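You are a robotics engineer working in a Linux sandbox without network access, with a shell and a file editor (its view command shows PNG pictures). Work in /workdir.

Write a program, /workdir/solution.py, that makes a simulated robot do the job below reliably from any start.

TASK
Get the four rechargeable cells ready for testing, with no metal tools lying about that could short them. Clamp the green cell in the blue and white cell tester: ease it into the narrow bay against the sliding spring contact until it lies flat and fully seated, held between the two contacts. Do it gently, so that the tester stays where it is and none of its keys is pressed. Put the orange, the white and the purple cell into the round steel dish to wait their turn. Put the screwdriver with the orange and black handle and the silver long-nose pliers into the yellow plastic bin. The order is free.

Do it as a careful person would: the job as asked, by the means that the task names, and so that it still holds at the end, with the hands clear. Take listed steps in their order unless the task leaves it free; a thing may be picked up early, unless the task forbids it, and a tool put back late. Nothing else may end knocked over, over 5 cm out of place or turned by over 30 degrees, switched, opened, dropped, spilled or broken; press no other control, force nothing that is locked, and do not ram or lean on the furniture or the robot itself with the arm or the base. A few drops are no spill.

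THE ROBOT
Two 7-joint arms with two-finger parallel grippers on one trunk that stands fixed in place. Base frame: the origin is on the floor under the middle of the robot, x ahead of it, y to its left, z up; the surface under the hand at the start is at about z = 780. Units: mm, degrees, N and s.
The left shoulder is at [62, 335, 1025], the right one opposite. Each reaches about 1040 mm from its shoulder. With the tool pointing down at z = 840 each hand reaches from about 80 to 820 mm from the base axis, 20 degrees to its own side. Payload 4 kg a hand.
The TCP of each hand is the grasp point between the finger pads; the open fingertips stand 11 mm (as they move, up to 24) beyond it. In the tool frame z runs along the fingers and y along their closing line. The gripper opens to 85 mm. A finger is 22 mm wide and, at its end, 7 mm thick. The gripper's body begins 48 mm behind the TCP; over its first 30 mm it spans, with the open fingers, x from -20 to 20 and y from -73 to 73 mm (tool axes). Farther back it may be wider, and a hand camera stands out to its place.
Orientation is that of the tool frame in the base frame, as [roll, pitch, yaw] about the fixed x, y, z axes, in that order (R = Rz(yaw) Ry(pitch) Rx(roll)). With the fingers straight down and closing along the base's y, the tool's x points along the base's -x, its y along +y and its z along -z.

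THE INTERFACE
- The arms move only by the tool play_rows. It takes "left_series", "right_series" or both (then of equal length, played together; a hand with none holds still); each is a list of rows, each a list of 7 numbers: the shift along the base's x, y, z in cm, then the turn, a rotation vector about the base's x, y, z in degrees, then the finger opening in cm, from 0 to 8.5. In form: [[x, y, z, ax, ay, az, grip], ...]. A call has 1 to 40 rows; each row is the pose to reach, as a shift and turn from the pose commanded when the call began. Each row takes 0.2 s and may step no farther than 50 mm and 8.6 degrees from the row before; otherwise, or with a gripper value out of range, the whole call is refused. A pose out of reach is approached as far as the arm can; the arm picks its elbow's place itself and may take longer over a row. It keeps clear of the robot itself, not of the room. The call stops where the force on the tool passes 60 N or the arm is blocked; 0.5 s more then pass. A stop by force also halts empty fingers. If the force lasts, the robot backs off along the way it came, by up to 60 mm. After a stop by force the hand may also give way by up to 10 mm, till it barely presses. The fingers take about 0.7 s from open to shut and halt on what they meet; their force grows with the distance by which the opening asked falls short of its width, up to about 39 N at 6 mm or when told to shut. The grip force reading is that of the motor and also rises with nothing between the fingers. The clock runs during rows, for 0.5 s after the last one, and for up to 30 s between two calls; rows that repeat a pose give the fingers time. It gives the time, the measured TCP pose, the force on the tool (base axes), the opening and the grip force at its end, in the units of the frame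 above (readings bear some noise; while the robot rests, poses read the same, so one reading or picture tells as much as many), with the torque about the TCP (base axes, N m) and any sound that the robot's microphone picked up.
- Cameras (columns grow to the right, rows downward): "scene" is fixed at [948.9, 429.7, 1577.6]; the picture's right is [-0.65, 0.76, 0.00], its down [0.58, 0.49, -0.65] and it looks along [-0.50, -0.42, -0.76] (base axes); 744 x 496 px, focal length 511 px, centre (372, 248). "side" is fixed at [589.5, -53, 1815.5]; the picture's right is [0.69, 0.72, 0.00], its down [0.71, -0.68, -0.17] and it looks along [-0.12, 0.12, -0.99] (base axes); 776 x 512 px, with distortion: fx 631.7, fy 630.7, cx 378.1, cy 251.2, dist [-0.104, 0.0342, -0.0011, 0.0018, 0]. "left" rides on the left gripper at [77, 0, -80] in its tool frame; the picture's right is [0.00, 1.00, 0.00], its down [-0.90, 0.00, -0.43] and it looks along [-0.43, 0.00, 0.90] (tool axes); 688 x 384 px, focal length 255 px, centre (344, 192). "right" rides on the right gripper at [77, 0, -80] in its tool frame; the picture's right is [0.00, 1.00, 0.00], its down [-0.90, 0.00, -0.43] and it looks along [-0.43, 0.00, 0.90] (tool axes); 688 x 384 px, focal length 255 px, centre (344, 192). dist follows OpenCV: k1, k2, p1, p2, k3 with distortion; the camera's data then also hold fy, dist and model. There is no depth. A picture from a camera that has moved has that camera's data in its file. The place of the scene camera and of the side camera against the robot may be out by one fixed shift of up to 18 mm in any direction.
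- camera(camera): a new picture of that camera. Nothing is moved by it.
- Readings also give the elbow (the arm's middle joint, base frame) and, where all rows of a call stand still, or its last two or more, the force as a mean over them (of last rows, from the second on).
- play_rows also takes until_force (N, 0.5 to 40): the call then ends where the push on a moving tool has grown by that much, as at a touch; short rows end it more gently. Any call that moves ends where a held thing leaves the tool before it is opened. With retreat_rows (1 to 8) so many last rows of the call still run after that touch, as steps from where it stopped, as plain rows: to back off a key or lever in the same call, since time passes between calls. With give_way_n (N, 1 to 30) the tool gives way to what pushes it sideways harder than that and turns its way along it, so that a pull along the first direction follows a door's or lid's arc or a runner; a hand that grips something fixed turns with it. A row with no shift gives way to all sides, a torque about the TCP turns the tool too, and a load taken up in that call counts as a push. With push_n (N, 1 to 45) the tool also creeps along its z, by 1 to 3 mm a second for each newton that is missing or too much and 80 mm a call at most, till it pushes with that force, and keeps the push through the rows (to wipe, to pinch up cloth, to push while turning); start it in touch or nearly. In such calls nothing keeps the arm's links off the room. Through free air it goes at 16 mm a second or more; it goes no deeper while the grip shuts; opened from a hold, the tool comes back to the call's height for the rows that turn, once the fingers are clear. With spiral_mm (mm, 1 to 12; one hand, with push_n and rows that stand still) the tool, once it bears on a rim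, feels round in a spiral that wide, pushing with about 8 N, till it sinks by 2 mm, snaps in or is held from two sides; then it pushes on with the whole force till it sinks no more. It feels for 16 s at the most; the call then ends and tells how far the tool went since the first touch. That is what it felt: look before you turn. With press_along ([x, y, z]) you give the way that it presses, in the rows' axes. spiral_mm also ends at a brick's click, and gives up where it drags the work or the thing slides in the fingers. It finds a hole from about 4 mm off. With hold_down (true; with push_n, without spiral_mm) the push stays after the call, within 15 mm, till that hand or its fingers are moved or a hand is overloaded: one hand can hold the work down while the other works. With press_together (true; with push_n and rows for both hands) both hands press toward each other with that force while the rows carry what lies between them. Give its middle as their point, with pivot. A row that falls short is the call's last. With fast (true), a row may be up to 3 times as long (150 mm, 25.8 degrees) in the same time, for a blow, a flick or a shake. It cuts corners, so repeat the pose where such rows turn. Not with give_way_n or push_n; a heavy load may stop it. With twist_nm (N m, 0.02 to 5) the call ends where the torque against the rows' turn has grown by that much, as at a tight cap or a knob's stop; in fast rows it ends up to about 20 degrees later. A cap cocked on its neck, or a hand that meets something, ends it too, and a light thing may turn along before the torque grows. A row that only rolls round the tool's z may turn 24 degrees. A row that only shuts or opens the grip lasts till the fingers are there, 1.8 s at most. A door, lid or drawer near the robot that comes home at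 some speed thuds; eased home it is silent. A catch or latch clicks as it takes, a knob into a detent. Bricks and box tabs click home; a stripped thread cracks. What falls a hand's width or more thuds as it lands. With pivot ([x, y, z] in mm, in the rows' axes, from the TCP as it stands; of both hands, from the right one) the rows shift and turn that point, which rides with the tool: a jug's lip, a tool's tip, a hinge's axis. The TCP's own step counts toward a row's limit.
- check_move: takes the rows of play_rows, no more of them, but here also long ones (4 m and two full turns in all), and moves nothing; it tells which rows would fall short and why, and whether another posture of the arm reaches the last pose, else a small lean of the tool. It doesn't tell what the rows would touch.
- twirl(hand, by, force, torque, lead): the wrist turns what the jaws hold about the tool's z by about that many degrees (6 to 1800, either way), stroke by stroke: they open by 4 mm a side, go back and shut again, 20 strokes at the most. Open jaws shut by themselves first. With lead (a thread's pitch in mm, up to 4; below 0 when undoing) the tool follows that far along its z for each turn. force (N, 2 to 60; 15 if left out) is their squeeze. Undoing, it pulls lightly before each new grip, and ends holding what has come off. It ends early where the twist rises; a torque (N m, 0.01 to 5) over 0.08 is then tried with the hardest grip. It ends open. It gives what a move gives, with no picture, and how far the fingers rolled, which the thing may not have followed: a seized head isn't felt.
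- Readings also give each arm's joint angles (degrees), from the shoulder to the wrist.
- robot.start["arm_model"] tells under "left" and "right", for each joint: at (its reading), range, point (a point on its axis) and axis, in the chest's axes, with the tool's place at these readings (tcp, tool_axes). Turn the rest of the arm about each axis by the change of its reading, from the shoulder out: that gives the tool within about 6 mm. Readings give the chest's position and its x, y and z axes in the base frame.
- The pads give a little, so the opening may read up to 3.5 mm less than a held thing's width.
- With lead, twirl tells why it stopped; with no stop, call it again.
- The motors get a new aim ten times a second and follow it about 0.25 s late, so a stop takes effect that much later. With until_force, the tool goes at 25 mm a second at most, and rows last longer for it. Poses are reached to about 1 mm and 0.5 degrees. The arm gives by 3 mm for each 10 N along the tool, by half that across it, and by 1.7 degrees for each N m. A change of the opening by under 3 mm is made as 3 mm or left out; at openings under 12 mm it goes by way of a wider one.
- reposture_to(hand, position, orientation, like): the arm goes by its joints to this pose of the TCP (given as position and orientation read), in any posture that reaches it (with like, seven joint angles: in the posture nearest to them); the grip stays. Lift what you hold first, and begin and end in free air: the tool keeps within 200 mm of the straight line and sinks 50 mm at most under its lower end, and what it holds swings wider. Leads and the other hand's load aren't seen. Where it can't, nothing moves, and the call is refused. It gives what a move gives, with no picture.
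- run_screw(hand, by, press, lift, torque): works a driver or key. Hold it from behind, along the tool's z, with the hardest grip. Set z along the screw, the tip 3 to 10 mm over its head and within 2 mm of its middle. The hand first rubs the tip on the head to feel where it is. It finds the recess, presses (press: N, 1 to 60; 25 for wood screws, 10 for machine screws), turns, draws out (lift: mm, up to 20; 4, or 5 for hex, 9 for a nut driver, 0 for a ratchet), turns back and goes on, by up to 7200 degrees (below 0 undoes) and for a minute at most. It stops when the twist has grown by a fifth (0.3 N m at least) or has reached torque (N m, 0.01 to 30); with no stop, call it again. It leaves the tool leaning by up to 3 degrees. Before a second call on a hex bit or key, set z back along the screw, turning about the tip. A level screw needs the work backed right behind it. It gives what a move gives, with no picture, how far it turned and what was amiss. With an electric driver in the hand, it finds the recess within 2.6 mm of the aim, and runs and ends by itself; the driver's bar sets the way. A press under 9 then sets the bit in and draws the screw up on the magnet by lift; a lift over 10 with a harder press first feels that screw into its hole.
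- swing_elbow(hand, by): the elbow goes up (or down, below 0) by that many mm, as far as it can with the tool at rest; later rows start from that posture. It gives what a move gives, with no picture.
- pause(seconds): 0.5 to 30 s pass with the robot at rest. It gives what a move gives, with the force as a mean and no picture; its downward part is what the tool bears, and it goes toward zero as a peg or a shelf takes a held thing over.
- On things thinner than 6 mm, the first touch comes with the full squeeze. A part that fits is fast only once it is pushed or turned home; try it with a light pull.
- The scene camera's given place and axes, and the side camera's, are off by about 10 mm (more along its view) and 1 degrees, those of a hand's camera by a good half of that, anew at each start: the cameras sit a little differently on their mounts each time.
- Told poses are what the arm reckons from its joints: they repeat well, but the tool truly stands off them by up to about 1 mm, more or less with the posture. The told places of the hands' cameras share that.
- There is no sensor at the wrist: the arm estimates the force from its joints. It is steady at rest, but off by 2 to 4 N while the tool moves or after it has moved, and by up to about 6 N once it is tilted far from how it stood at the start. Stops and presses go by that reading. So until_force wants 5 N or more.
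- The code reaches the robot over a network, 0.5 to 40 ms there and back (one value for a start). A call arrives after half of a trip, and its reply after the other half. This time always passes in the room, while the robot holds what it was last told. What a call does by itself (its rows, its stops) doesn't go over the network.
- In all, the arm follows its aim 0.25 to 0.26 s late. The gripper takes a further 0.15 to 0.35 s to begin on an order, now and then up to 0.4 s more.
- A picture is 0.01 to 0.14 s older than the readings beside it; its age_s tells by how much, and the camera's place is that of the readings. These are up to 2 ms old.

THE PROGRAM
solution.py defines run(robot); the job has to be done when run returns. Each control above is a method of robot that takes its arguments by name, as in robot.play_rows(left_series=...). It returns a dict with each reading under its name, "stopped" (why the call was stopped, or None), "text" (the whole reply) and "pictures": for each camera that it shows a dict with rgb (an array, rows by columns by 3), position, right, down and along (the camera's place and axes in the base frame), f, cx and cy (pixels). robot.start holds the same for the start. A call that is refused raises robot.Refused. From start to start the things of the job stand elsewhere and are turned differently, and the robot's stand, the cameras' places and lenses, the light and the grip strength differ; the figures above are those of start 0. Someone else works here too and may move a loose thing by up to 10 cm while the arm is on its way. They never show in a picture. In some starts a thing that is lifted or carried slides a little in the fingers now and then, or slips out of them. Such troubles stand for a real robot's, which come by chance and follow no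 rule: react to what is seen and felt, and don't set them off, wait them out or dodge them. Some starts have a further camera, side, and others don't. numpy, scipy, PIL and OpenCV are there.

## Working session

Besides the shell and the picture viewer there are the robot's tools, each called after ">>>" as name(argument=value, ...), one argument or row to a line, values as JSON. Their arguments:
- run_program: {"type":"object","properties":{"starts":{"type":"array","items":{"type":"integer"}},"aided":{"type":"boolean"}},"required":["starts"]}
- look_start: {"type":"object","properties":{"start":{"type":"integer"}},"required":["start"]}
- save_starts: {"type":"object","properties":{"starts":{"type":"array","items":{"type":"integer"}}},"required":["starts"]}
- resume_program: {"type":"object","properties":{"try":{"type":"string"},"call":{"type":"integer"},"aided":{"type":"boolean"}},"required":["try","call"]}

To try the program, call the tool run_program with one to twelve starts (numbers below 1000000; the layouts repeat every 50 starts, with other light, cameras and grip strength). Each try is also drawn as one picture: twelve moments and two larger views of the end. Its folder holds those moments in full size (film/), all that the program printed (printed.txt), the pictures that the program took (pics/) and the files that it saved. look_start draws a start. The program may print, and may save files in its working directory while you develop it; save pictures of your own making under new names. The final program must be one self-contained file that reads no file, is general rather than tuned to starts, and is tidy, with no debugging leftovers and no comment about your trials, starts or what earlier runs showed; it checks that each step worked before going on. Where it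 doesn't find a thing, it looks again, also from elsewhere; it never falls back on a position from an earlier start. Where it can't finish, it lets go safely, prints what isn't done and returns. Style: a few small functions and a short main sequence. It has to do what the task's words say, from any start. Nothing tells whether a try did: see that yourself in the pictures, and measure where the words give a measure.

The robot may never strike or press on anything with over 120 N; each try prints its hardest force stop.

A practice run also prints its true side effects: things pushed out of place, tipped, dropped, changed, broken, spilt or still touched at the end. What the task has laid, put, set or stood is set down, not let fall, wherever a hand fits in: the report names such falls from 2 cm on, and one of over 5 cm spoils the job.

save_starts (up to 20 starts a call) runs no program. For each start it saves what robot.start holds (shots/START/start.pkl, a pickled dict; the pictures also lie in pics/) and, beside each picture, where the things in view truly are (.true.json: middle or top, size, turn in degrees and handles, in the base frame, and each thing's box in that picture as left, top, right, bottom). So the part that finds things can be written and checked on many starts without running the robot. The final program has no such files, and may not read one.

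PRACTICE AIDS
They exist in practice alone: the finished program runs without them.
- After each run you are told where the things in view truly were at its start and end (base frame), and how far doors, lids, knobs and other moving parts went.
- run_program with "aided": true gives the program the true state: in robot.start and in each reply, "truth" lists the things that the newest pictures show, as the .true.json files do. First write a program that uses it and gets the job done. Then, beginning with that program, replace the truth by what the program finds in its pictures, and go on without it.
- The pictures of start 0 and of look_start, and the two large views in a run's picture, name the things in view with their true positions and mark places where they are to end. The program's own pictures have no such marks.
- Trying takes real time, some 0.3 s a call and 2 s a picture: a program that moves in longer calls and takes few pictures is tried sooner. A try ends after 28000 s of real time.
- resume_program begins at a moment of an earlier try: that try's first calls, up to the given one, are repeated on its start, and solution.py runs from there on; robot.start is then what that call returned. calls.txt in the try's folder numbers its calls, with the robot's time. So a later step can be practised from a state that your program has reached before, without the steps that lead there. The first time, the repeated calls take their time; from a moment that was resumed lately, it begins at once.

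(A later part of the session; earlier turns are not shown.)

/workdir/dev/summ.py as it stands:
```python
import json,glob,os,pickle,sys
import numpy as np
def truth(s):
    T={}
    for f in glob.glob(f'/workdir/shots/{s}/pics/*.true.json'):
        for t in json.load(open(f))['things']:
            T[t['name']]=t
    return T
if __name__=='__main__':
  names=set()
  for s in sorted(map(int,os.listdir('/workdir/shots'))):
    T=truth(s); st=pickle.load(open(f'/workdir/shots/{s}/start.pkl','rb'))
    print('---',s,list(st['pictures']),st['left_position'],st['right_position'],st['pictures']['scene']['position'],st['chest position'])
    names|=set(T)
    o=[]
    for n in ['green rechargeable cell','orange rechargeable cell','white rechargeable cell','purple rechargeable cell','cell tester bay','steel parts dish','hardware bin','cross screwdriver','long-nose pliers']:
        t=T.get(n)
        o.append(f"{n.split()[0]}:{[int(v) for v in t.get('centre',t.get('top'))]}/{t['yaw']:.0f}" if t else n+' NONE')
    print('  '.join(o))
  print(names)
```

```bash
cd /workdir; python3 dev/summ.py | tail -31 | cut -c1-330; grep -h -o '{"name": "tester spring[^}]*}' shots/*/pics/*.true.json | head -3;  grep -h -o '{"name": "blue and white[^}]*}' shots/*/pics/*.true.json | head -3; grep -l 'tester spring' shots/*/pics/*.true.json | head -3; grep -l 'blue and white' shots/*/pics/*.true.json | head -3
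```

```text
--- 20 ['scene', 'right', 'left', 'side'] [347.6, 144.9, 1189.2] [423.9, -178.3, 1133.9] [ 709.3  493.8 1555.3] [-0.0, -0.1, 1024.8]
green:[260, -29, 787]/1  orange:[257, -149, 787]/-91  white:[583, -159, 787]/-109  purple:[423, -109, 787]/55  cell:[414, -207, 798]/-78  steel:[570, 110, 801]/-90  hardware:[335, 115, 842]/-90  cross:[541, -9, 795]/-173  long-nose:[710, 40, 783]/0
--- 21 ['scene', 'right', 'left', 'side'] [390.6, 243.1, 1157.7] [358.0, -116.4, 1181.1] [ 961.  -304.  1534.7] [-0.0, 0.0, 1024.9]
green:[380, 60, 787]/-90  orange:[343, -12, 787]/-27  white:[700, -50, 787]/-90  purple:[470, -10, 787]/-90  cell:[514, -107, 798]/-78  steel:[651, 213, 801]/99  hardware:[411, 189, 842]/92  cross:[630, 60, 795]/-10  long-nose:[810, 140, 783]/0
--- 22 ['scene', 'right', 'left', 'side'] [333.3, 175.6, 1204.3] [428.9, -167.5, 1150.1] [ 948.7 -177.1 1645.5] [0.0, 0.1, 1024.8]
green:[320, -47, 787]/90  orange:[310, -80, 787]/-90  white:[651, -114, 787]/77  purple:[437, -71, 787]/-151  cell:[464, -157, 798]/-78  steel:[620, 160, 801]/-90  hardware:[385, 165, 842]/-90  cross:[491, -2, 795]/4  long-nose:[776, 104, 783]/-164
--- 23 ['scene', 'right', 'left', 'side'] [402.2, 223.1, 1147.2] [346.2, -147.4, 1166.3] [ 937.4 -413.5 1443. ] [0.1, -0.1, 1024.8]
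green:[330, 10, 787]/-90  orange:[297, -65, 787]/-163  white:[650, -100, 787]/-90  purple:[414, -43, 787]/-69  cell:[464, -157, 798]/-78  steel:[630, 180, 801]/78  hardware:[388, 157, 842]/72  cross:[564, -35, 795]/-7  long-nose:[762, 140, 783]/-3
--- 24 ['scene', 'right', 'left', 'side'] [383.1, 254.9, 1145.9] [444.4, -119.2, 1118.9] [ 469.3 -619.3 1463. ] [0.0, -0.1, 1024.8]
green:[311, 74, 787]/99  orange:[324, -34, 787]/-71  white:[652, -35, 787]/158  purple:[420, -10, 787]/-90  cell:[464, -107, 798]/-78  steel:[598, 204, 801]/-91  hardware:[347, 232, 842]/93  cross:[512, 78, 795]/174  long-nose:[805, 228, 783]/-97
--- 25 ['scene', 'right', 'left', 'side'] [410.8, 207.0, 1120.4] [349.6, -139.7, 1165.6] [ 839.1  368.8 1648.7] [-0.2, 0.3, 1024.8]
green:[313, -6, 787]/-36  orange:[302, -90, 787]/-99  white:[599, -81, 787]/68  purple:[424, -66, 787]/60  cell:[414, -157, 798]/-78  steel:[570, 160, 801]/-90  hardware:[335, 165, 842]/-90  cross:[530, 10, 795]/-10  long-nose:[743, 171, 783]/98
--- 26 ['scene', 'right', 'left', 'side'] [343.2, 153.4, 1166.4] [337.0, -167.3, 1199.5] [ 953.8  518.5 1481.3] [0.2, -0.1, 1025.0]
green:[316, -11, 787]/-35  orange:[325, -71, 787]/-78  white:[654, -85, 787]/166  purple:[444, -62, 787]/-123  cell:[464, -157, 798]/-78  steel:[628, 147, 801]/2  hardware:[385, 165, 842]/-90  cross:[557, 21, 795]/-9  long-nose:[754, 13, 783]/80
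--- 27 ['scene', 'right', 'left', 'side'] [359.3, 110.4, 1181.0] [417.2, -194.9, 1132.0] [ 747.5  498.3 1531.2] [-0.1, -0.1, 1024.8]
green:[293, -68, 787]/-179  orange:[315, -144, 787]/-99  white:[575, -139, 787]/-174  purple:[397, -117, 787]/152  cell:[414, -207, 798]/-78  steel:[570, 110, 801]/-90  hardware:[335, 115, 842]/-90  cross:[554, -25, 795]/-172  long-nose:[714, 2, 783]/-12
--- 28 ['scene', 'right', 'left', 'side'] [449.1, 98.9, 1096.4] [423.6, -178.4, 1139.8] [ 881.1  332.  1615.3] [-0.0, 0.1, 1024.7]
green:[367, -58, 787]/20  orange:[373, -151, 787]/177  white:[685, -162, 787]/28  purple:[515, -112, 787]/-132  cell:[514, -207, 798]/-78  steel:[670, 110, 801]/-90  hardware:[434, 96, 842]/-84  cross:[691, -29, 795]/2  long-nose:[830, 89, 783]/-13
--- 29 ['scene', 'right', 'left', 'side'] [354.4, 128.2, 1196.5] [406.9, -214.2, 1174.2] [ 977.   433.5 1616.8] [0.1, -0.1, 1024.7]
green:[314, -76, 787]/-91  orange:[297, -128, 787]/53  white:[650, -150, 787]/-90  purple:[405, -109, 787]/-171  cell:[464, -207, 798]/-78  steel:[628, 111, 801]/92  hardware:[358, 119, 842]/88  cross:[495, -16, 795]/175  long-nose:[846, 148, 783]/89
--- 30 ['scene', 'right', 'left', 'side'] [449.6, 95.2, 1096.1] [399.7, -226.8, 1180.7] [ 788.1 -549.2 1543.6] [-0.0, 0.1, 1024.9]
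green:[320, -65, 787]/109  orange:[334, -125, 787]/124  white:[650, -150, 787]/-90  purple:[461, -121, 787]/-156  cell:[464, -207, 798]/-78  steel:[620, 110, 801]/-90  hardware:[410, 89, 842]/-92  cross:[614, -65, 795]/27  long-nose:[777, 103, 783]/167
--- 31 ['scene', 'right', 'left', 'side'] [346.6, 145.8, 1210.0] [416.5, -194.3, 1137.0] [ 881.6 -438.8 1582.6] [-0.0, -0.1, 1025.1]
green:[323, -61, 787]/47  orange:[359, -147, 787]/-115  white:[577, -135, 787]/95  purple:[420, -110, 787]/-90  cell:[464, -207, 798]/-78  steel:[620, 110, 801]/-90  hardware:[385, 115, 842]/-90  cross:[580, -40, 795]/-10  long-nose:[770, 17, 783]/168
--- 32 ['scene', 'right', 'left', 'side'] [342.1, 156.3, 1170.3] [351.9, -132.6, 1197.2] [ 889.2  555.9 1507.6] [0.0, 0.0, 1024.7]
green:[330, 60, 787]/-90  orange:[310, -30, 787]/-90  white:[638, -56, 787]/-11  purple:[440, -2, 787]/5  cell:[464, -107, 798]/-78  steel:[620, 225, 801]/162  hardware:[385, 215, 842]/-90  cross:[561, 74, 795]/-170  long-nose:[760, 140, 783]/0
--- 33 ['scene', 'right', 'left', 'side'] [345.9, 147.6, 1186.3] [421.3, -184.5, 1117.8] [ 572.2 -695.8 1382.9] [-0.1, -0.1, 1024.8]
green:[325, 19, 787]/-79  orange:[308, -50, 787]/-70  white:[638, -32, 787]/152  purple:[480, -14, 787]/-91  cell:[464, -107, 798]/-78  steel:[623, 176, 801]/-11  hardware:[364, 165, 842]/95  cross:[563, 46, 795]/178  long-nose:[786, 81, 783]/179
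--- 34 ['scene', 'right', 'left', 'side'] [330.1, 180.4, 1196.8] [348.2, -143.6, 1194.9] [ 297.6  661.4 1593.8] [-0.0, 0.0, 1024.9]
green:[324, 48, 787]/-42  orange:[299, -28, 787]/-1  white:[650, -50, 787]/-90  purple:[408, -10, 787]/-41  cell:[464, -107, 798]/-78  steel:[625, 175, 801]/-4  hardware:[351, 216, 842]/72  cross:[562, 34, 795]/19  long-nose:[760, 140, 783]/0
{'cell tester bay', 'tester hold button', 'purple rechargeable cell', 'green rechargeable cell', 'brown live wire', 'earth wire', 'long-nose pliers', 'tester on button', 'tester off button', 'white rechargeable cell', 'steel parts dish', 'hardware bin', 'blue and white cell tester', 'black mains panel', 'tester zero button', 'ma
{"name": "tester spring contact", "centre": [440.0, -112.0, 804.0], "moves": "slides", "axis": [-0.98, -0.2, 0.0], "now": -0.0, "shut_open": [0.0, 4.0]}
{"name": "tester spring contact", "centre": [440.0, -112.0, 804.0], "moves": "slides", "axis": [-0.98, -0.2, 0.0], "now": -0.0, "shut_open": [0.0, 4.0]}
{"name": "tester spring contact", "centre": [440.0, -112.0, 804.0], "moves": "slides", "axis": [-0.98, -0.2, 0.0], "now": -0.0, "shut_open": [0.0, 4.0], "box": [263, 384, 269, 394]}
{"name": "blue and white cell tester", "centre": [455.0, -210.0, 795.0], "size": [101.0, 165.0, 29.0], "yaw": -90.0, "tilt": 0, "foot_top_z": [780.0, 809.0], "box": [130, 130, 201, 208]}
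{"name": "blue and white cell tester", "centre": [455.0, -210.0, 795.0], "size": [101.0, 165.0, 29.0], "yaw": -90.0, "tilt": 0, "foot_top_z": [780.0, 809.0], "box": [291, 95, 355, 193]}
{"name": "blue and white cell tester", "centre": [455.0, -210.0, 795.0], "size": [101.0, 165.0, 29.0], "yaw": -90.0, "tilt": 0, "foot_top_z": [780.0, 809.0], "box": [228, 191, 326, 258]}
shots/17/pics/000_left.true.json
shots/17/pics/000_right.true.json
shots/17/pics/000_scene.true.json
shots/20/pics/000_left.true.json
shots/20/pics/000_right.true.json
shots/20/pics/000_scene.true.json
```

```bash
cd /workdir; cat > dev/lib0.py <<'E'
import numpy as np, pickle
from scipy.spatial.transform import Rotation as Rot
DOWN = np.diag([-1., 1., -1.])
def Rz(d): return Rot.from_euler('z', d, degrees=True).as_matrix()
def Ry(d): return Rot.from_euler('y', d, degrees=True).as_matrix()
def Rx(d): return Rot.from_euler('x', d, degrees=True).as_matrix()
class Arm:
    def __init__(s, robot, side):
        s.robot, s.side = robot, side
        s.take(robot.start); s.sync(); s.grip = s.gap
    def take(s, r):
        s.r = r
        s.p = np.array(r[s.side+'_position'], float)
        s.R = Rot.from_euler('xyz', r[s.side+'_orientation'], degrees=True).as_matrix()
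        s.gap = r[s.side+'_finger_gap']; s.F = np.array(r[s.side+'_force'], float)
    def sync(s): s.cp, s.cR = s.p.copy(), s.R.copy()
    def go(s, p=None, R=None, grip=None, step=40., turn=8., hold=0, **kw):
        p = s.cp if p is None else np.array(p, float); R = s.cR if R is None else R
        if grip is not None: s.grip = grip
        d = p - s.cp; w = Rot.from_matrix(R @ s.cR.T).as_rotvec(degrees=True)
        n = int(max(1, np.ceil(np.linalg.norm(d)/step), np.ceil(np.linalg.norm(w)/turn)))
        n = min(n, 40-hold)
        rows = [[*(d*k/n/10), *(w*k/n), s.grip/10] for k in list(range(1, n+1)) + [n]*hold]
        r = s.robot.play_rows(**{s.side+'_series': [[float(v) for v in x] for x in rows]}, **kw)
        s.take(r)
        if r['stopped']: s.sync()
        else: s.cp, s.cR = p, R
        return r
    def look(s):
        r = s.robot.camera(camera=s.side)
        return r
E
cat dev/lib0.py > solution.py; cat >> solution.py <<'E'
def run(robot):
    T = {t['name']: t for t in robot.start['truth']}
    print(T.keys())
    L, Rr = Arm(robot, 'left'), Arm(robot, 'right')
    L.go([300, 400, 1170], DOWN)
    bay = np.array(T['cell tester bay']['top'])
    shots = []
    for yaw, h, tilt in [(12, 200, 0), (12, 100, 0), (12, 40, 0), (102, 40, 0), (102, 100, 0), (-78, 60, 0), (12, 60, 25)]:
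        R = Rz(yaw) @ Ry(tilt) @ DOWN
        p = bay + [0, 0, h]
        if tilt: p = bay + [0, 0, 130] - R @ [77, 0, -80]
        if abs(yaw - 102) > 150: Rr.go(bay + [0, 0, 100], Rz(12) @ DOWN)
        r = Rr.go(p, R)
        print(r['text']); print(list(r['pictures']), p)
        r = Rr.look()
        print(r['text']); print(r.keys())
        shots.append(r)
    pickle.dump(shots, open('shots.pkl', 'wb'))
E
```

```text
(no output)
```

>>> run_program(
  starts=[0],
  aided=true,
)

```text
start 0: the program ran to its end; ended at 20 s after 16 calls; force stops 0; side effects: none; picture: runs/003_start0/film.png
truly, at the start (base frame, mm): green rechargeable cell middle [380.0, 10.0, 787.0], turned -90.0 degrees; cell tester bay top [514.0, -157.0, 798.0], turned -78.0 degrees; orange rechargeable cell middle [356.0, -67.0, 787.0], turned 0.0 degrees; steel parts dish middle [647.0, 172.0, 801.0], turned 175.0 degrees; white rechargeable cell middle [671.0, -81.0, 787.0], turned 107.0 degrees; purple rechargeable cell middle [462.0, -57.0, 787.0], turned -99.0 degrees; cross screwdriver middle [555.0, 51.0, 795.0], turned -3.0 degrees; hardware bin middle [435.0, 165.0, 842.0], turned -90.0 degrees; long-nose pliers middle [820.0, 162.0, 783.0], turned -26.0 degrees; mains fan rotor middle [373.0, -253.0, 800.0], turned to -0.0 degrees (shut 0.0, open 360.0); inlet wire middle [414.0, -293.0, 817.0]; earth wire middle [425.0, -283.0, 806.0]; shielding bag with spare parts middle [456.0, -180.0, 786.0], turned -90.0 degrees; black mains panel middle [367.0, -257.0, 799.0], turned -90.0 degrees; tester off button middle [508.0, -179.0, 800.0], slid to -0.0 (shut 0.0, open 2.0); brown live wire middle [412.0, -296.0, 806.0]
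truly, at the end (base frame, mm): green rechargeable cell middle [380.0, 10.0, 787.0], turned -90.0 degrees; cell tester bay top [514.0, -157.0, 798.0], turned -78.0 degrees; orange rechargeable cell middle [356.0, -67.0, 787.0], turned 0.0 degrees; steel parts dish middle [647.0, 172.0, 801.0], turned 175.0 degrees; white rechargeable cell middle [671.0, -81.0, 787.0], turned 107.0 degrees; purple rechargeable cell middle [462.0, -57.0, 787.0], turned -99.0 degrees; cross screwdriver middle [555.0, 51.0, 795.0], turned -3.0 degrees; hardware bin middle [435.0, 165.0, 842.0], turned -90.0 degrees; long-nose pliers middle [820.0, 162.0, 783.0], turned -26.0 degrees; tester on button middle [559.0, -171.0, 800.0], slid to -0.0 (shut 0.0, open 2.0); tester test button middle [545.0, -173.0, 800.0], slid to -0.0 (shut 0.0, open 2.0); blue and white cell tester middle [555.0, -160.0, 795.0], turned -90.0 degrees; tester hold button middle [532.0, -175.0, 800.0], slid to -0.0 (shut 0.0, open 2.0); tester zero button middle [520.0, -176.0, 800.0], slid to -0.0 (shut 0.0, open 2.0); tester off button middle [508.0, -179.0, 800.0], slid to -0.0 (shut 0.0, open 2.0); tester spring contact middle [490.0, -162.0, 804.0], slid to -0.0 (shut 0.0, open 4.0)
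truly, parts that move: mains fan rotor turns from 0 (shut) to 360 (open) degrees: -0 at the start, -0 to -0 on the way, -0 at the end; tester off button slides from 0 (shut) to 2 (open) mm: -0 at the start, -0 to -0 on the way, -0 at the end; tester zero button slides from 0 (shut) to 2 (open) mm: -0 at the start, -0 to -0 on the way, -0 at the end; tester hold button slides from 0 (shut) to 2 (open) mm: -0 at the start, -0 to -0 on the way, -0 at the end; tester test button slides from 0 (shut) to 2 (open) mm: -0 at the start, -0 to -0 on the way, -0 at the end; tester on button slides from 0 (shut) to 2 (open) mm: -0 at the start, -0 to -0 on the way, -0 at the end; tester spring contact slides from 0 (shut) to 4 (open) mm: -0 at the start, -0 to -0 on the way, -0 at the end
orientation: [-180.0, 0.0, 180.0]
left_force: [-0.1, -0.5, 0.3]
left_moment: [0.17, 0.06, 0.05]
left_finger_gap: 85.0
left_grasp_force: 0.1
left_joint angles: [52.7, -17.6, 47.2, 92.6, 13.0, 99.3, 175.2]
left_elbow: [-8.9, 432.0, 1427.0]
right_position: [513.1, -157.7, 898.4]
right_orientation: [-179.8, -0.1, -104.2]
right_force: [0.0, -1.0, 0.2]
right_moment: [0.01, -0.01, -0.27]
right_finger_gap: 85.0
right_grasp_force: 0.1
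right_joint angles: [-11.7, 86.4, -117.6, 90.4, 85.9, 117.6, 175.3]
right_elbow: [467.9, -429.8, 1057.1]
right joints allow a turn about the tool's z of: [360.0, 0.0]
chest position: [0.1, -0.1, 1024.8]
chest axes: [[1.0, 0.0, 0.0], [0.0, 1.0, 0.0], [0.0, 0.0, 1.0]]
[] [ 514. -157.  898.]
taken
dict_keys(['stopped', 'text', 'taken', 'truth', 'pictures'])
time_s: 16.7
left_position: [299.9, 399.8, 1170.3]
left_orientation: [-180.0, 0.0, 180.0]
left_force: [-1.5, 0.6, -0.7]
left_moment: [0.07, -0.15, 0.17]
left_finger_gap: 85.0
left_grasp_force: 0.0
left_joint angles: [52.7, -17.6, 47.2, 92.6, 13.0, 99.3, 175.2]
left_elbow: [-8.9, 432.0, 1427.0]
right_position: [513.2, -157.8, 858.5]
right_orientation: [-179.9, 0.0, 75.9]
right_force: [1.9, -1.8, 0.6]
right_moment: [0.21, 0.31, -0.18]
right_finger_gap: 85.0
right_grasp_force: 0.1
right_joint angles: [-16.9, 61.1, -76.6, 92.8, 60.9, 77.0, 6.8]
right_elbow: [407.1, -446.0, 1233.1]
right joints allow a turn about the tool's z of: [280.0, -180.0]
chest position: [0.1, -0.1, 1024.8]
chest axes: [[1.0, 0.0, 0.0], [0.0, 1.0, 0.0], [0.0, 0.0, 1.0]]
[] [ 514. -157.  858.]
taken
dict_keys(['stopped', 'text', 'taken', 'truth', 'pictures'])
time_s: 19.7
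left_position: [299.8, 399.7, 1170.3]
left_orientation: [-180.0, 0.0, 180.0]
left_force: [-0.4, 0.0, -1.1]
left_moment: [0.12, -0.02, 0.06]
left_finger_gap: 85.0
left_grasp_force: 0.0
left_joint angles: [52.7, -17.6, 47.1, 92.6, 13.0, 99.3, 175.2]
left_elbow: [-8.9, 432.0, 1427.0]
right_position: [548.8, -150.2, 823.1]
right_orientation: [-168.5, -22.3, 163.8]
right_force: [1.6, -0.9, 0.0]
right_moment: [0.02, 0.11, -0.27]
right_finger_gap: 85.0
right_grasp_force: 0.0
right_joint angles: [-2.6, 77.8, -75.4, 53.1, 56.4, 106.0, 116.2]
right_elbow: [468.9, -359.0, 1120.0]
right joints allow a turn about the tool's z of: [340.0, -60.0]
chest position: [0.1, -0.2, 1024.8]
chest axes: [[1.0, 0.0, 0.0], [0.0, 1.0, 0.0001], [0.0, -0.0001, 1.0]]
[] [ 549.19007153 -149.52011939  822.95377088]
taken
dict_keys(['stopped', 'text', 'taken', 'truth', 'pictures'])
```

```bash
cd /workdir; ls runs/003_start0 runs/003_start0/pics; cat runs/003_start0/calls.txt; python3 - <<'E'
import cv2,numpy as np,glob
fs=sorted(glob.glob('/workdir/runs/003_start0/pics/*right.png'))
print(fs)
ims=[cv2.imread(f) for f in fs[-7:]]
ims.append(ims[0]*0)
cv2.imwrite('/workdir/view/a.png',np.vstack([np.hstack(ims[i*2:i*2+2]) for i in range(4)]))
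E
```

```text
runs/003_start0:
calls.txt
film
film.png
pics
printed.txt
shots.pkl
solution.py

runs/003_start0/pics:
000_left.json
000_left.png
000_right.json
000_right.png
000_scene.json
000_scene.png
000_side.json
000_side.png
003_right.json
003_right.png
006_right.json
006_right.png
008_right.json
008_right.png
010_right.json
010_right.png
013_right.json
013_right.png
017_right.json
017_right.png
019_right.json
019_right.png
1 2.4 s play_rows
2 4.2 s play_rows
3 4.2 s camera
4 5.4 s play_rows
5 5.4 s camera
6 6.4 s play_rows
7 6.4 s camera
8 9.5 s play_rows
9 9.6 s camera
10 10.7 s play_rows
11 10.7 s camera
12 13.7 s play_rows
13 16.7 s play_rows
14 16.7 s camera
15 19.7 s play_rows
16 19.7 s camera
['/workdir/runs/003_start0/pics/000_right.png', '/workdir/runs/003_start0/pics/003_right.png', '/workdir/runs/003_start0/pics/006_right.png', '/workdir/runs/003_start0/pics/008_right.png', '/workdir/runs/003_start0/pics/010_right.png', '/workdir/runs/003_start0/pics/013_right.png', '/workdir/runs/003_start0/pics/017_right.png', '/workdir/runs/003_start0/pics/019_right.png']
```

View /workdir/view/a.png

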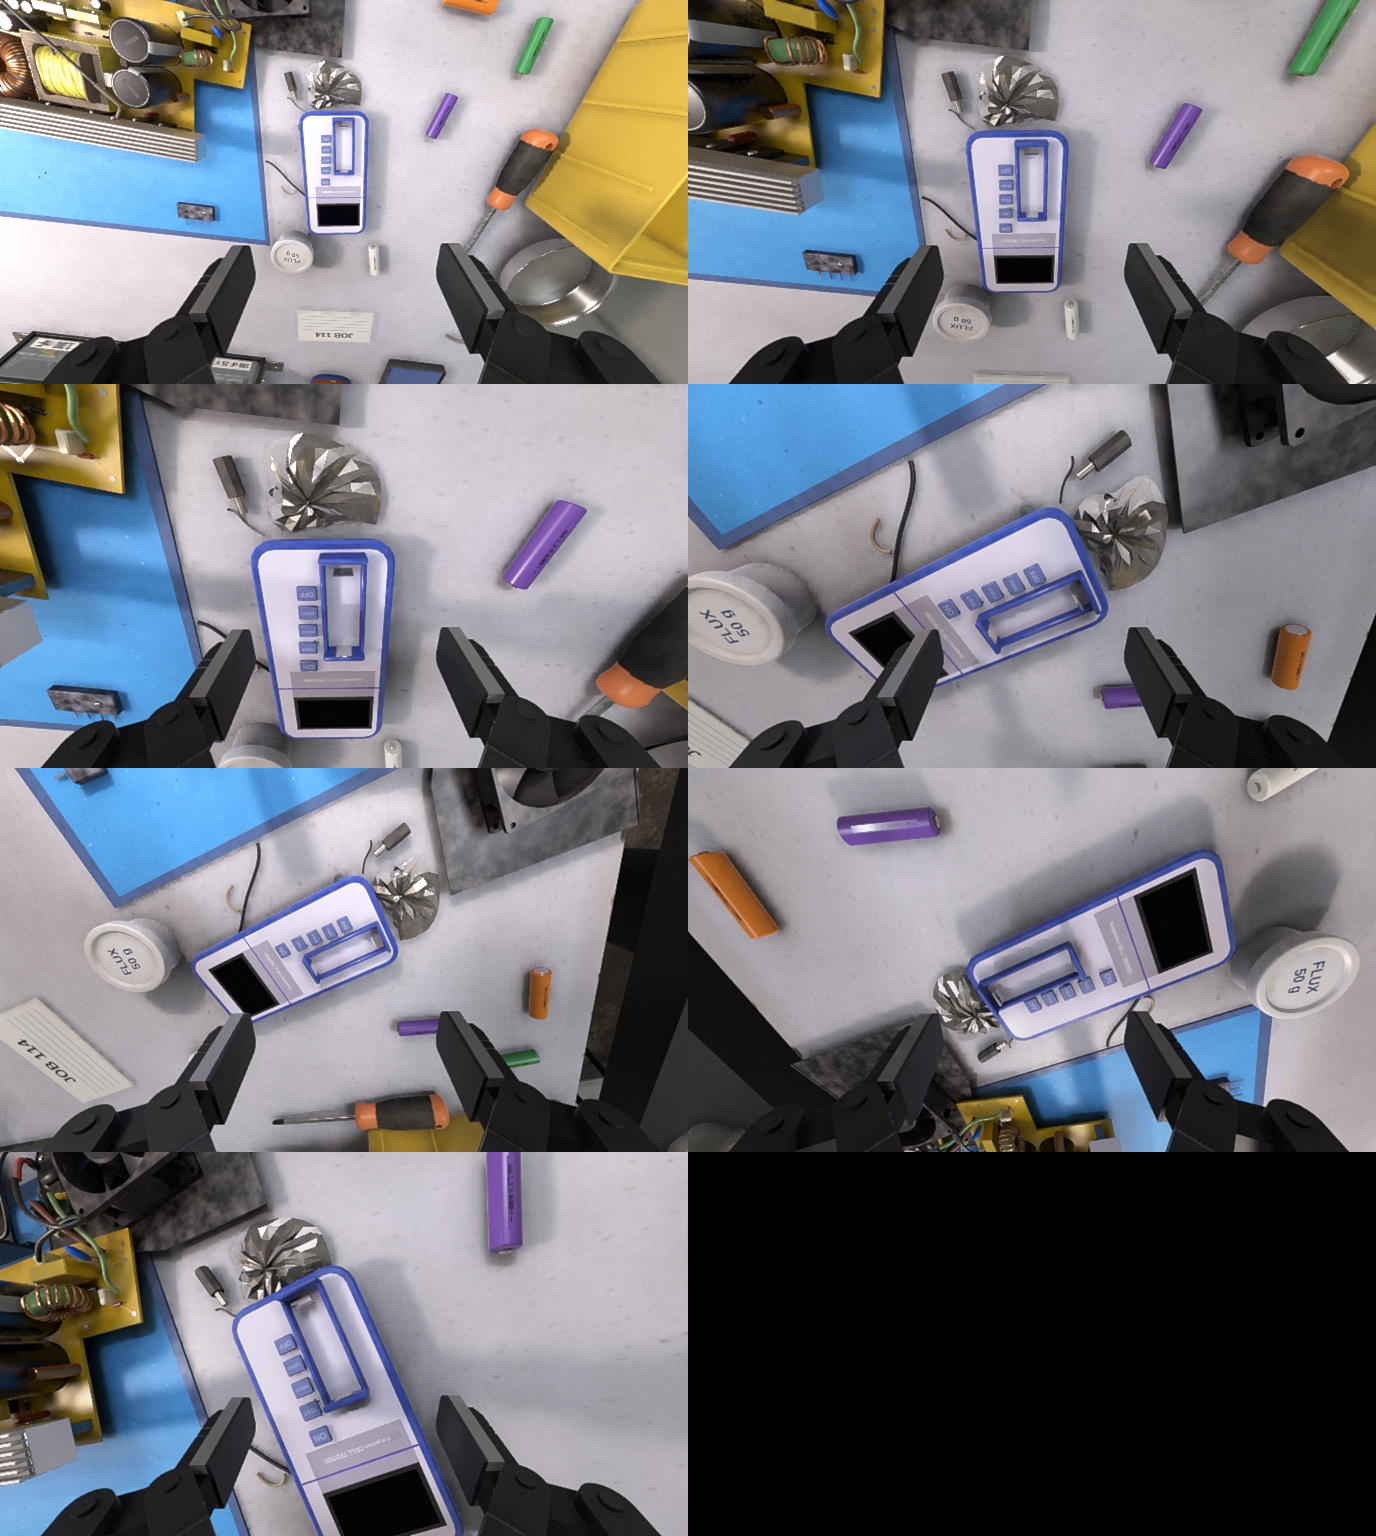

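```bash
cd /workdir; head -c 1500 runs/003_start0/printed.txt; grep -n -i "short\|reach\|stopp" runs/003_start0/printed.txt; python3 - <<'E'
import cv2,numpy as np,glob
d='/workdir/runs/003_start0/pics/'
def crop(f,x,y,w=150,h=150,k=5): return cv2.resize(cv2.imread(d+f)[y:y+h,x:x+w],None,fx=k,fy=k,interpolation=cv2.INTER_CUBIC)
a=[crop('008_right.png',265,145),crop('010_right.png',275,145),crop('017_right.png',265,140),crop('019_right.png',250,112)]
cv2.imwrite('/workdir/view/a.png',np.vstack([np.hstack(a[:2]),np.hstack(a[2:])]))
E
```

```text
dict_keys(['green rechargeable cell', 'cell tester bay', 'orange rechargeable cell', 'steel parts dish', 'white rechargeable cell', 'purple rechargeable cell', 'cross screwdriver', 'hardware bin', 'long-nose pliers', 'mains fan rotor', 'inlet wire', 'earth wire', 'shielding bag with spare parts', 'black mains panel', 'tester off button', 'brown live wire'])
time_s: 4.2
left_position: [299.8, 399.8, 1170.3]
left_orientation: [-180.0, 0.0, 180.0]
left_force: [-0.4, -0.3, 0.7]
left_moment: [0.14, 0.11, 0.04]
left_finger_gap: 85.0
left_grasp_force: 0.0
left_joint angles: [52.7, -17.7, 47.2, 92.6, 13.0, 99.3, 175.2]
left_elbow: [-8.9, 433.1, 1426.9]
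right_position: [514.7, -157.4, 997.4]
right_orientation: [-180.0, -0.2, -168.2]
right_force: [0.4, -2.0, 0.1]
right_moment: [0.15, -0.06, -0.23]
right_finger_gap: 85.0
right_grasp_force: 0.1
right_joint angles: [11.6, 27.4, -14.3, 80.6, 6.7, 73.1, 165.5]
right_elbow: [250.1, -297.2, 1399.0]
right joints allow a turn about the tool's z of: [360.0, -50.0]
chest position: [0.1, -0.1, 1024.8]
chest axes: [[1.0, 0.0, 0.0], [0.0, 1.0, 0.0], [0.0, 0.0, 1.0]]
[] [ 514. -157.  998.]
taken
dict_keys(['stopped', 'text', 'taken', 'truth', 'pictures'])
time_s: 5.4
left_position: [299.9, 399.8, 1170.3]
left_orientation: [-180.0, 0.0, 180.0]
left_force: [-1.2, 0.5, -0.3]
left_moment: [0.02, -0.2, 0.06]
left_finger_gap: 85.0
left_grasp_force: 0.1
left_joint angles: [52.7, -17.6, 47.2, 92.6, 13.0, 99.3, 175.2]
left_elbow: [-8.9, 432.0, 1427.0]
right_p24:dict_keys(['stopped', 'text', 'taken', 'truth', 'pictures'])
47:dict_keys(['stopped', 'text', 'taken', 'truth', 'pictures'])
70:dict_keys(['stopped', 'text', 'taken', 'truth', 'pictures'])
88:right hand out of reach, approached as far as the arm can: row 9 (row 9: joint 6, 7 at its end (1 is at the shoulder); short by 1.0 mm and 4.0 degrees)
94:dict_keys(['stopped', 'text', 'taken', 'truth', 'pictures'])
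117:dict_keys(['stopped', 'text', 'taken', 'truth', 'pictures'])
140:dict_keys(['stopped', 'text', 'taken', 'truth', 'pictures'])
163:dict_keys(['stopped', 'text', 'taken', 'truth', 'pictures'])
```

View /workdir/view/a.png

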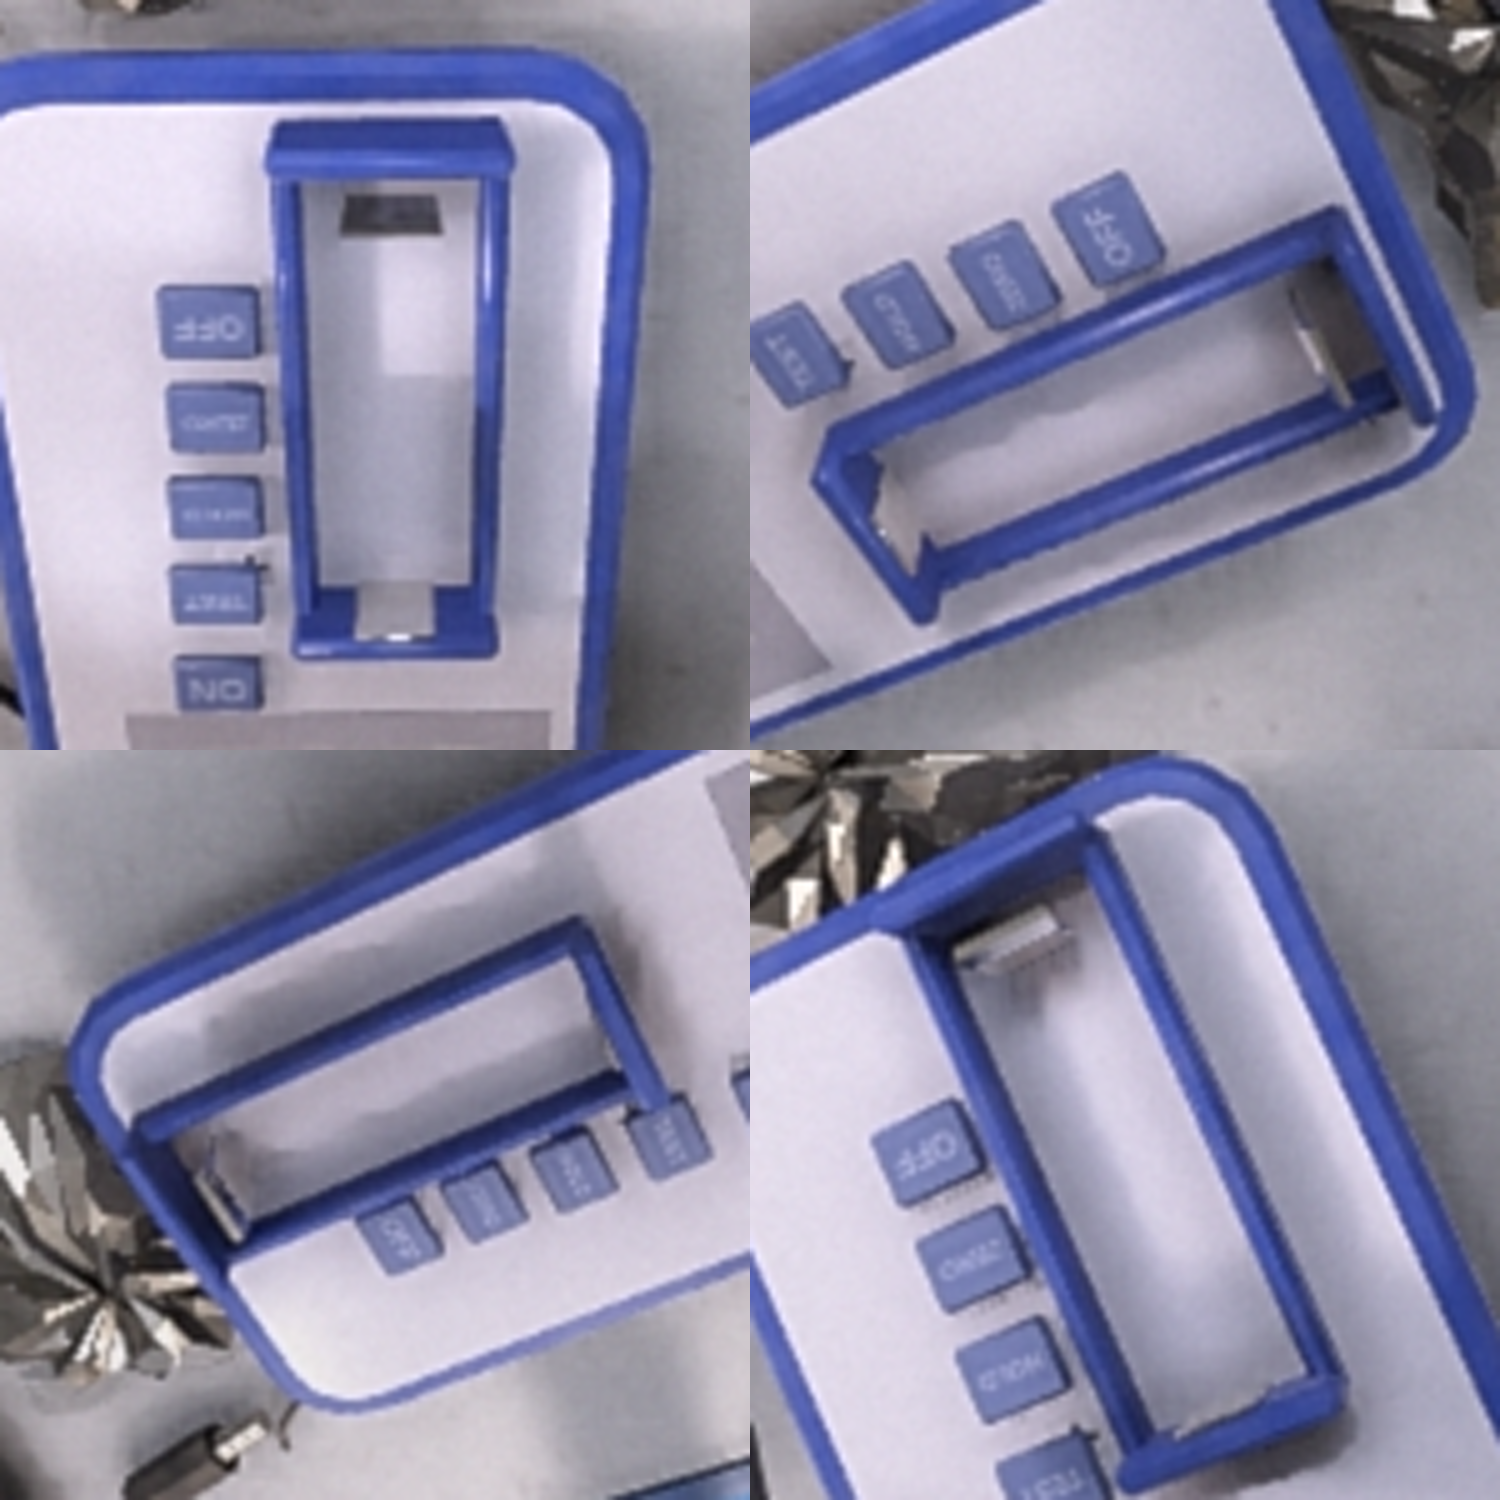

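```bash
cd /workdir; cat > dev/lib0.py <<'E'
import numpy as np, pickle
from scipy.spatial.transform import Rotation as Rot
DOWN = np.diag([-1., 1., -1.])
def Rz(d): return Rot.from_euler('z', d, degrees=True).as_matrix()
def Ry(d): return Rot.from_euler('y', d, degrees=True).as_matrix()
def Rx(d): return Rot.from_euler('x', d, degrees=True).as_matrix()
SHOTS = []
class Arm:
    def __init__(s, robot, side):
        s.robot, s.side = robot, side
        s.take(robot.start); s.sync(); s.grip = s.gap
    def take(s, r):
        s.r = r
        s.p = np.array(r[s.side+'_position'], float)
        s.R = Rot.from_euler('xyz', r[s.side+'_orientation'], degrees=True).as_matrix()
        s.gap = r[s.side+'_finger_gap']; s.F = np.array(r[s.side+'_force'], float)
    def sync(s): s.cp, s.cR = s.p.copy(), s.R.copy()
    def go(s, p=None, R=None, grip=None, step=40., turn=8., hold=0, **kw):
        p = s.cp if p is None else np.array(p, float); R = s.cR if R is None else R
        if grip is not None: s.grip = grip
        d = p - s.cp; w = Rot.from_matrix(R @ s.cR.T).as_rotvec(degrees=True)
        n = int(max(1, np.ceil(np.linalg.norm(d)/step), np.ceil(np.linalg.norm(w)/turn)))
        n = min(n, 40-hold)
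        rows = [[*(d*k/n/10), *(w*k/n), s.grip/10] for k in list(range(1, n+1)) + [n]*hold]
        r = s.robot.play_rows(**{s.side+'_series': [[float(v) for v in x] for x in rows]}, **kw)
        s.take(r)
        if r['stopped'] or 'out of reach' in r['text']:
            s.sync(); print('!!', r['stopped'], [l for l in r['text'].split('\n') if 'reach' in l])
        else: s.cp, s.cR = p, R
        return r
    def jump(s, p, R):
        try:
            r = s.robot.reposture_to(hand=s.side, position=[float(v) for v in p], orientation=[float(v) for v in Rot.from_matrix(R).as_euler('xyz', degrees=True)])
        except s.robot.Refused as e:
            print('refused', e); return False
        s.take(r); s.sync(); return True
    def look(s, tag=''):
        r = s.robot.camera(camera=s.side)
        SHOTS.append(dict(pic=r['pictures'][s.side], p=s.p.copy(), R=s.R.copy(), side=s.side, gap=s.gap, tag=tag, truth=r.get('truth'), all={k: v for k, v in s.r.items() if k != 'pictures'}))
        return r
    def aim(s, target, dist, yaw, pitch):
        R = Rz(yaw) @ Ry(-pitch) @ DOWN
        along = R @ [-.43, 0, .903]
        return np.array(target) - along*dist - R @ [77, 0, -80], R
E
cat dev/lib0.py > solution.py; cat >> solution.py <<'E'
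def run(robot):
    T = {t['name']: t for t in robot.start['truth']}
    L, Rr = Arm(robot, 'left'), Arm(robot, 'right')
    bay = np.array(T['cell tester bay']['top']); bin_ = np.array(T['hardware bin']['centre'])
    Rr.go([300, -400, 1150], Rz(-60) @ DOWN)
    # bin, dish, pliers
    for tgt, d, yaw, pitch in [(bin_, 300, 10, -10), (bin_, 300, 90, -20), (bin_, 260, 180, -25), (bin_, 300, 180, 0), (bin_, 300, 90, 10), (bin_, 250, 45, -10),
                               (T['steel parts dish']['centre'], 260, 45, -15), (T['steel parts dish']['centre'], 240, 10, 0),
                               (T['long-nose pliers']['centre'], 200, 10, 5), (T['long-nose pliers']['centre'], 200, 60, 0), (T['cross screwdriver']['centre'], 260, 60, -10), (T['cross screwdriver']['centre'], 260, 120, -20)]:
        p, R = L.aim(tgt, d, yaw, pitch); print(p); L.go(p, R); L.look()
    L.go(L.p + [0, 0, 100]); L.go([300, 330, 1150], Rz(60) @ DOWN)
    for d, yaw, pitch in [(300, 0, 0), (300, -90, 0), (170, -78, 0), (150, -78, 25), (150, -78, 35), (150, -120, 25), (150, -168, 30), (150, -168, 0), (150, -168, -25), (170, -220, 10), (150, -258, 30), (250, -168, 0)]:
        p, R = Rr.aim(bay, d, yaw, pitch); print(p); Rr.go(p, R); Rr.look()
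    Rr.go(Rr.p + [0, 0, 100], Rz(-90) @ DOWN)
    Rr.go([480, -150, 1050], Rz(0) @ DOWN)
    L.go([330, 300, 1200], Rz(60) @ DOWN)
    if L.jump(*L.aim([480, -150, 1130], 300, -80, 60)):
        for yaw, g in [(0, 85), (-90, 85), (-90, 40), (-90, 14), (-45, 14), (-180, 14)]:
            Rr.go(R=Rz(yaw+10) @ DOWN, grip=g, hold=4); L.take(Rr.r); L.look('hand')
    pickle.dump(SHOTS, open('shots.pkl', 'wb'))
E
```

```text
(no output)
```

>>> run_program(
  starts=[8],
  aided=true,
)

```text
start 8: the program crashed; ended at 0 s after 1 calls; force stops 0; side effects: none; picture: runs/004_start8/film.png
truly, at the start (base frame, mm): green rechargeable cell middle [320.0, -29.0, 787.0], turned -156.0 degrees; cell tester bay top [464.0, -157.0, 798.0], turned -78.0 degrees; orange rechargeable cell middle [310.0, -80.0, 787.0], turned -90.0 degrees; steel parts dish middle [612.0, 168.0, 801.0], turned 10.0 degrees; white rechargeable cell middle [661.0, -93.0, 787.0], turned 129.0 degrees; purple rechargeable cell middle [436.0, -53.0, 787.0], turned -96.0 degrees; cross screwdriver middle [580.0, 10.0, 795.0], turned -10.0 degrees; hardware bin middle [385.0, 165.0, 842.0], turned -90.0 degrees; long-nose pliers middle [768.0, 114.0, 783.0], turned 160.0 degrees; tester off button middle [458.0, -179.0, 800.0], slid to -0.0 (shut 0.0, open 2.0); tester zero button middle [470.0, -176.0, 800.0], slid to -0.0 (shut 0.0, open 2.0); shielding bag with spare parts middle [406.0, -180.0, 786.0], turned -90.0 degrees; tester hold button middle [482.0, -175.0, 800.0], slid to -0.0 (shut 0.0, open 2.0); inlet wire middle [364.0, -293.0, 817.0]; mains fan rotor middle [323.0, -253.0, 800.0], turned to -0.0 degrees (shut 0.0, open 360.0); tester test button middle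 [495.0, -173.0, 800.0], slid to -0.0 (shut 0.0, open 2.0)
truly, at the end (base frame, mm): green rechargeable cell middle [320.0, -29.0, 787.0], turned -156.0 degrees; cell tester bay top [464.0, -157.0, 798.0], turned -78.0 degrees; orange rechargeable cell middle [310.0, -80.0, 787.0], turned -90.0 degrees; steel parts dish middle [612.0, 168.0, 801.0], turned 10.0 degrees; white rechargeable cell middle [661.0, -93.0, 787.0], turned 129.0 degrees; purple rechargeable cell middle [436.0, -53.0, 787.0], turned -96.0 degrees; cross screwdriver middle [580.0, 10.0, 795.0], turned -10.0 degrees; hardware bin middle [385.0, 165.0, 842.0], turned -90.0 degrees; long-nose pliers middle [768.0, 114.0, 783.0], turned 160.0 degrees; tester off button middle [458.0, -179.0, 800.0], slid to -0.0 (shut 0.0, open 2.0); tester zero button middle [470.0, -176.0, 800.0], slid to -0.0 (shut 0.0, open 2.0); shielding bag with spare parts middle [406.0, -180.0, 786.0], turned -90.0 degrees; tester hold button middle [482.0, -175.0, 800.0], slid to -0.0 (shut 0.0, open 2.0); inlet wire middle [364.0, -293.0, 817.0]; mains fan rotor middle [323.0, -253.0, 800.0], turned to -0.0 degrees (shut 0.0, open 360.0); tester test button middle [495.0, -173.0, 800.0], slid to -0.0 (shut 0.0, open 2.0)
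truly, parts that move: tester off button slides from 0 (shut) to 2 (open) mm: -0 at the start, -0 to -0 on the way, -0 at the end; tester zero button slides from 0 (shut) to 2 (open) mm: -0 at the start, -0 to -0 on the way, -0 at the end; tester hold button slides from 0 (shut) to 2 (open) mm: -0 at the start, -0 to -0 on the way, -0 at the end; mains fan rotor turns from 0 (shut) to 360 (open) degrees: -0 at the start, -0 to -0 on the way, -0 at the end; tester test button slides from 0 (shut) to 2 (open) mm: -0 at the start, -0 to -0 on the way, -0 at the end
Traceback (most recent call last):
  File "solution.py", line 49, in run
    Rr.go([300, -400, 1150], Rz(-60) @ DOWN)
    ~~~~~^^^^^^^^^^^^^^^^^^^^^^^^^^^^^^^^^^^
  File "solution.py", line 25, in go
    r = s.robot.play_rows(**{s.side+'_series': [[float(v) for v in x] for x in rows]}, **kw)
Refused: 8.52 is not a number from 0 to 8.5
```

```bash
cd /workdir; sed -i 's/s.grip = s.gap/s.grip = 85./' dev/lib0.py solution.py
```

```text
(no output)
```

>>> run_program(
  starts=[8],
  aided=true,
)

```text
start 8: the program ran to its end; ended at 91 s after 67 calls; force stops 0; side effects: none; picture: runs/005_start8/film.png
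truly, at the start (base frame, mm): green rechargeable cell middle [320.0, -29.0, 787.0], turned -156.0 degrees; cell tester bay top [464.0, -157.0, 798.0], turned -78.0 degrees; orange rechargeable cell middle [310.0, -80.0, 787.0], turned -90.0 degrees; steel parts dish middle [612.0, 168.0, 801.0], turned 10.0 degrees; white rechargeable cell middle [661.0, -93.0, 787.0], turned 129.0 degrees; purple rechargeable cell middle [436.0, -53.0, 787.0], turned -96.0 degrees; cross screwdriver middle [580.0, 10.0, 795.0], turned -10.0 degrees; hardware bin middle [385.0, 165.0, 842.0], turned -90.0 degrees; long-nose pliers middle [768.0, 114.0, 783.0], turned 160.0 degrees; tester off button middle [458.0, -179.0, 800.0], slid to -0.0 (shut 0.0, open 2.0); tester zero button middle [470.0, -176.0, 800.0], slid to -0.0 (shut 0.0, open 2.0); shielding bag with spare parts middle [406.0, -180.0, 786.0], turned -90.0 degrees; tester hold button middle [482.0, -175.0, 800.0], slid to -0.0 (shut 0.0, open 2.0); inlet wire middle [364.0, -293.0, 817.0]; mains fan rotor middle [323.0, -253.0, 800.0], turned to -0.0 degrees (shut 0.0, open 360.0); tester test button middle [495.0, -173.0, 800.0], slid to -0.0 (shut 0.0, open 2.0)
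truly, at the end (base frame, mm): green rechargeable cell middle [320.0, -29.0, 787.0], turned -156.0 degrees; cell tester bay top [464.0, -157.0, 798.0], turned -78.0 degrees; orange rechargeable cell middle [310.0, -80.0, 787.0], turned -90.0 degrees; steel parts dish middle [612.0, 168.0, 801.0], turned 10.0 degrees; white rechargeable cell middle [661.0, -93.0, 787.0], turned 129.0 degrees; purple rechargeable cell middle [436.0, -53.0, 787.0], turned -96.0 degrees; cross screwdriver middle [580.0, 10.0, 795.0], turned -10.0 degrees; hardware bin middle [385.0, 165.0, 842.0], turned -90.0 degrees; long-nose pliers middle [768.0, 114.0, 783.0], turned 160.0 degrees; tester spring contact middle [440.0, -162.0, 804.0], slid to -0.0 (shut 0.0, open 4.0); tester hold button middle [482.0, -175.0, 800.0], slid to -0.0 (shut 0.0, open 2.0); tester test button middle [495.0, -173.0, 800.0], slid to -0.0 (shut 0.0, open 2.0); tester zero button middle [470.0, -176.0, 800.0], slid to -0.0 (shut 0.0, open 2.0); tester on button middle [509.0, -171.0, 800.0], slid to -0.0 (shut 0.0, open 2.0); tester off button middle [458.0, -179.0, 800.0], slid to -0.0 (shut 0.0, open 2.0); blue and white cell tester middle [505.0, -160.0, 795.0], turned -90.0 degrees
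truly, parts that move: tester off button slides from 0 (shut) to 2 (open) mm: -0 at the start, -0 to -0 on the way, -0 at the end; tester zero button slides from 0 (shut) to 2 (open) mm: -0 at the start, -0 to -0 on the way, -0 at the end; tester hold button slides from 0 (shut) to 2 (open) mm: -0 at the start, -0 to -0 on the way, -0 at the end; mains fan rotor turns from 0 (shut) to 360 (open) degrees: -0 at the start, -0 to -0 on the way, -0 at the end; tester test button slides from 0 (shut) to 2 (open) mm: -0 at the start, -0 to -0 on the way, -0 at the end; tester spring contact slides from 0 (shut) to 4 (open) mm: -0 at the start, -0 to -0 on the way, -0 at the end; pliers handle turns from 0 (shut) to 28 (open) degrees: -0 at the start, -0 to -0 on the way, -0 at the end; alcohol spray trigger turns from 0 (shut) to 20 (open) degrees: -0 at the start, -0 to -0 on the way, -0 at the end
[ 367.21381454  161.86381562 1039.02950529]
[ 385.          181.42762908 1039.17236876]
[351.12665644 165.         996.98543479]
[ 437.   165.  1032.9]
[ 385.           80.64055973 1020.97009481]
[381.6572131  161.6572131  990.83199942]
[616.55786397 172.55786397 959.51290216]
[586.19803687 163.45041775 937.72      ]
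[750.53579353 110.9205892  882.43278494]
[763.5        106.20577137 883.6       ]
!! None ['left hand out of reach, approached as far as the arm can: row 4 (row 4: joint 3, 4 at its end (1 is at the shoulder); short by 3.0 mm and 4.0 degrees)']
[576.30297757   3.59656931 953.47150059]
[569.88171271  27.52538767 952.34792483]
[ 412.  -157.   988.9]
[ 464.  -105.   988.9]
[ 464.81085559 -160.81477564  871.51      ]
[ 461.48315927 -145.15919534  853.53749506]
[ 459.51629855 -135.90584317  850.59168631]
[ 470.05266764 -146.51647213  853.53749506]
[ 480.53038384 -153.48635845  852.27110864]
[ 451.77315499 -159.59889614  853.45      ]
[ 429.99662566 -164.22764034  842.97203852]
[ 470.83627813 -162.73631846  871.07044582]
[ 467.51364155 -173.53038384  852.27110864]
[ 493.83350182 -150.65869343  943.75      ]
```

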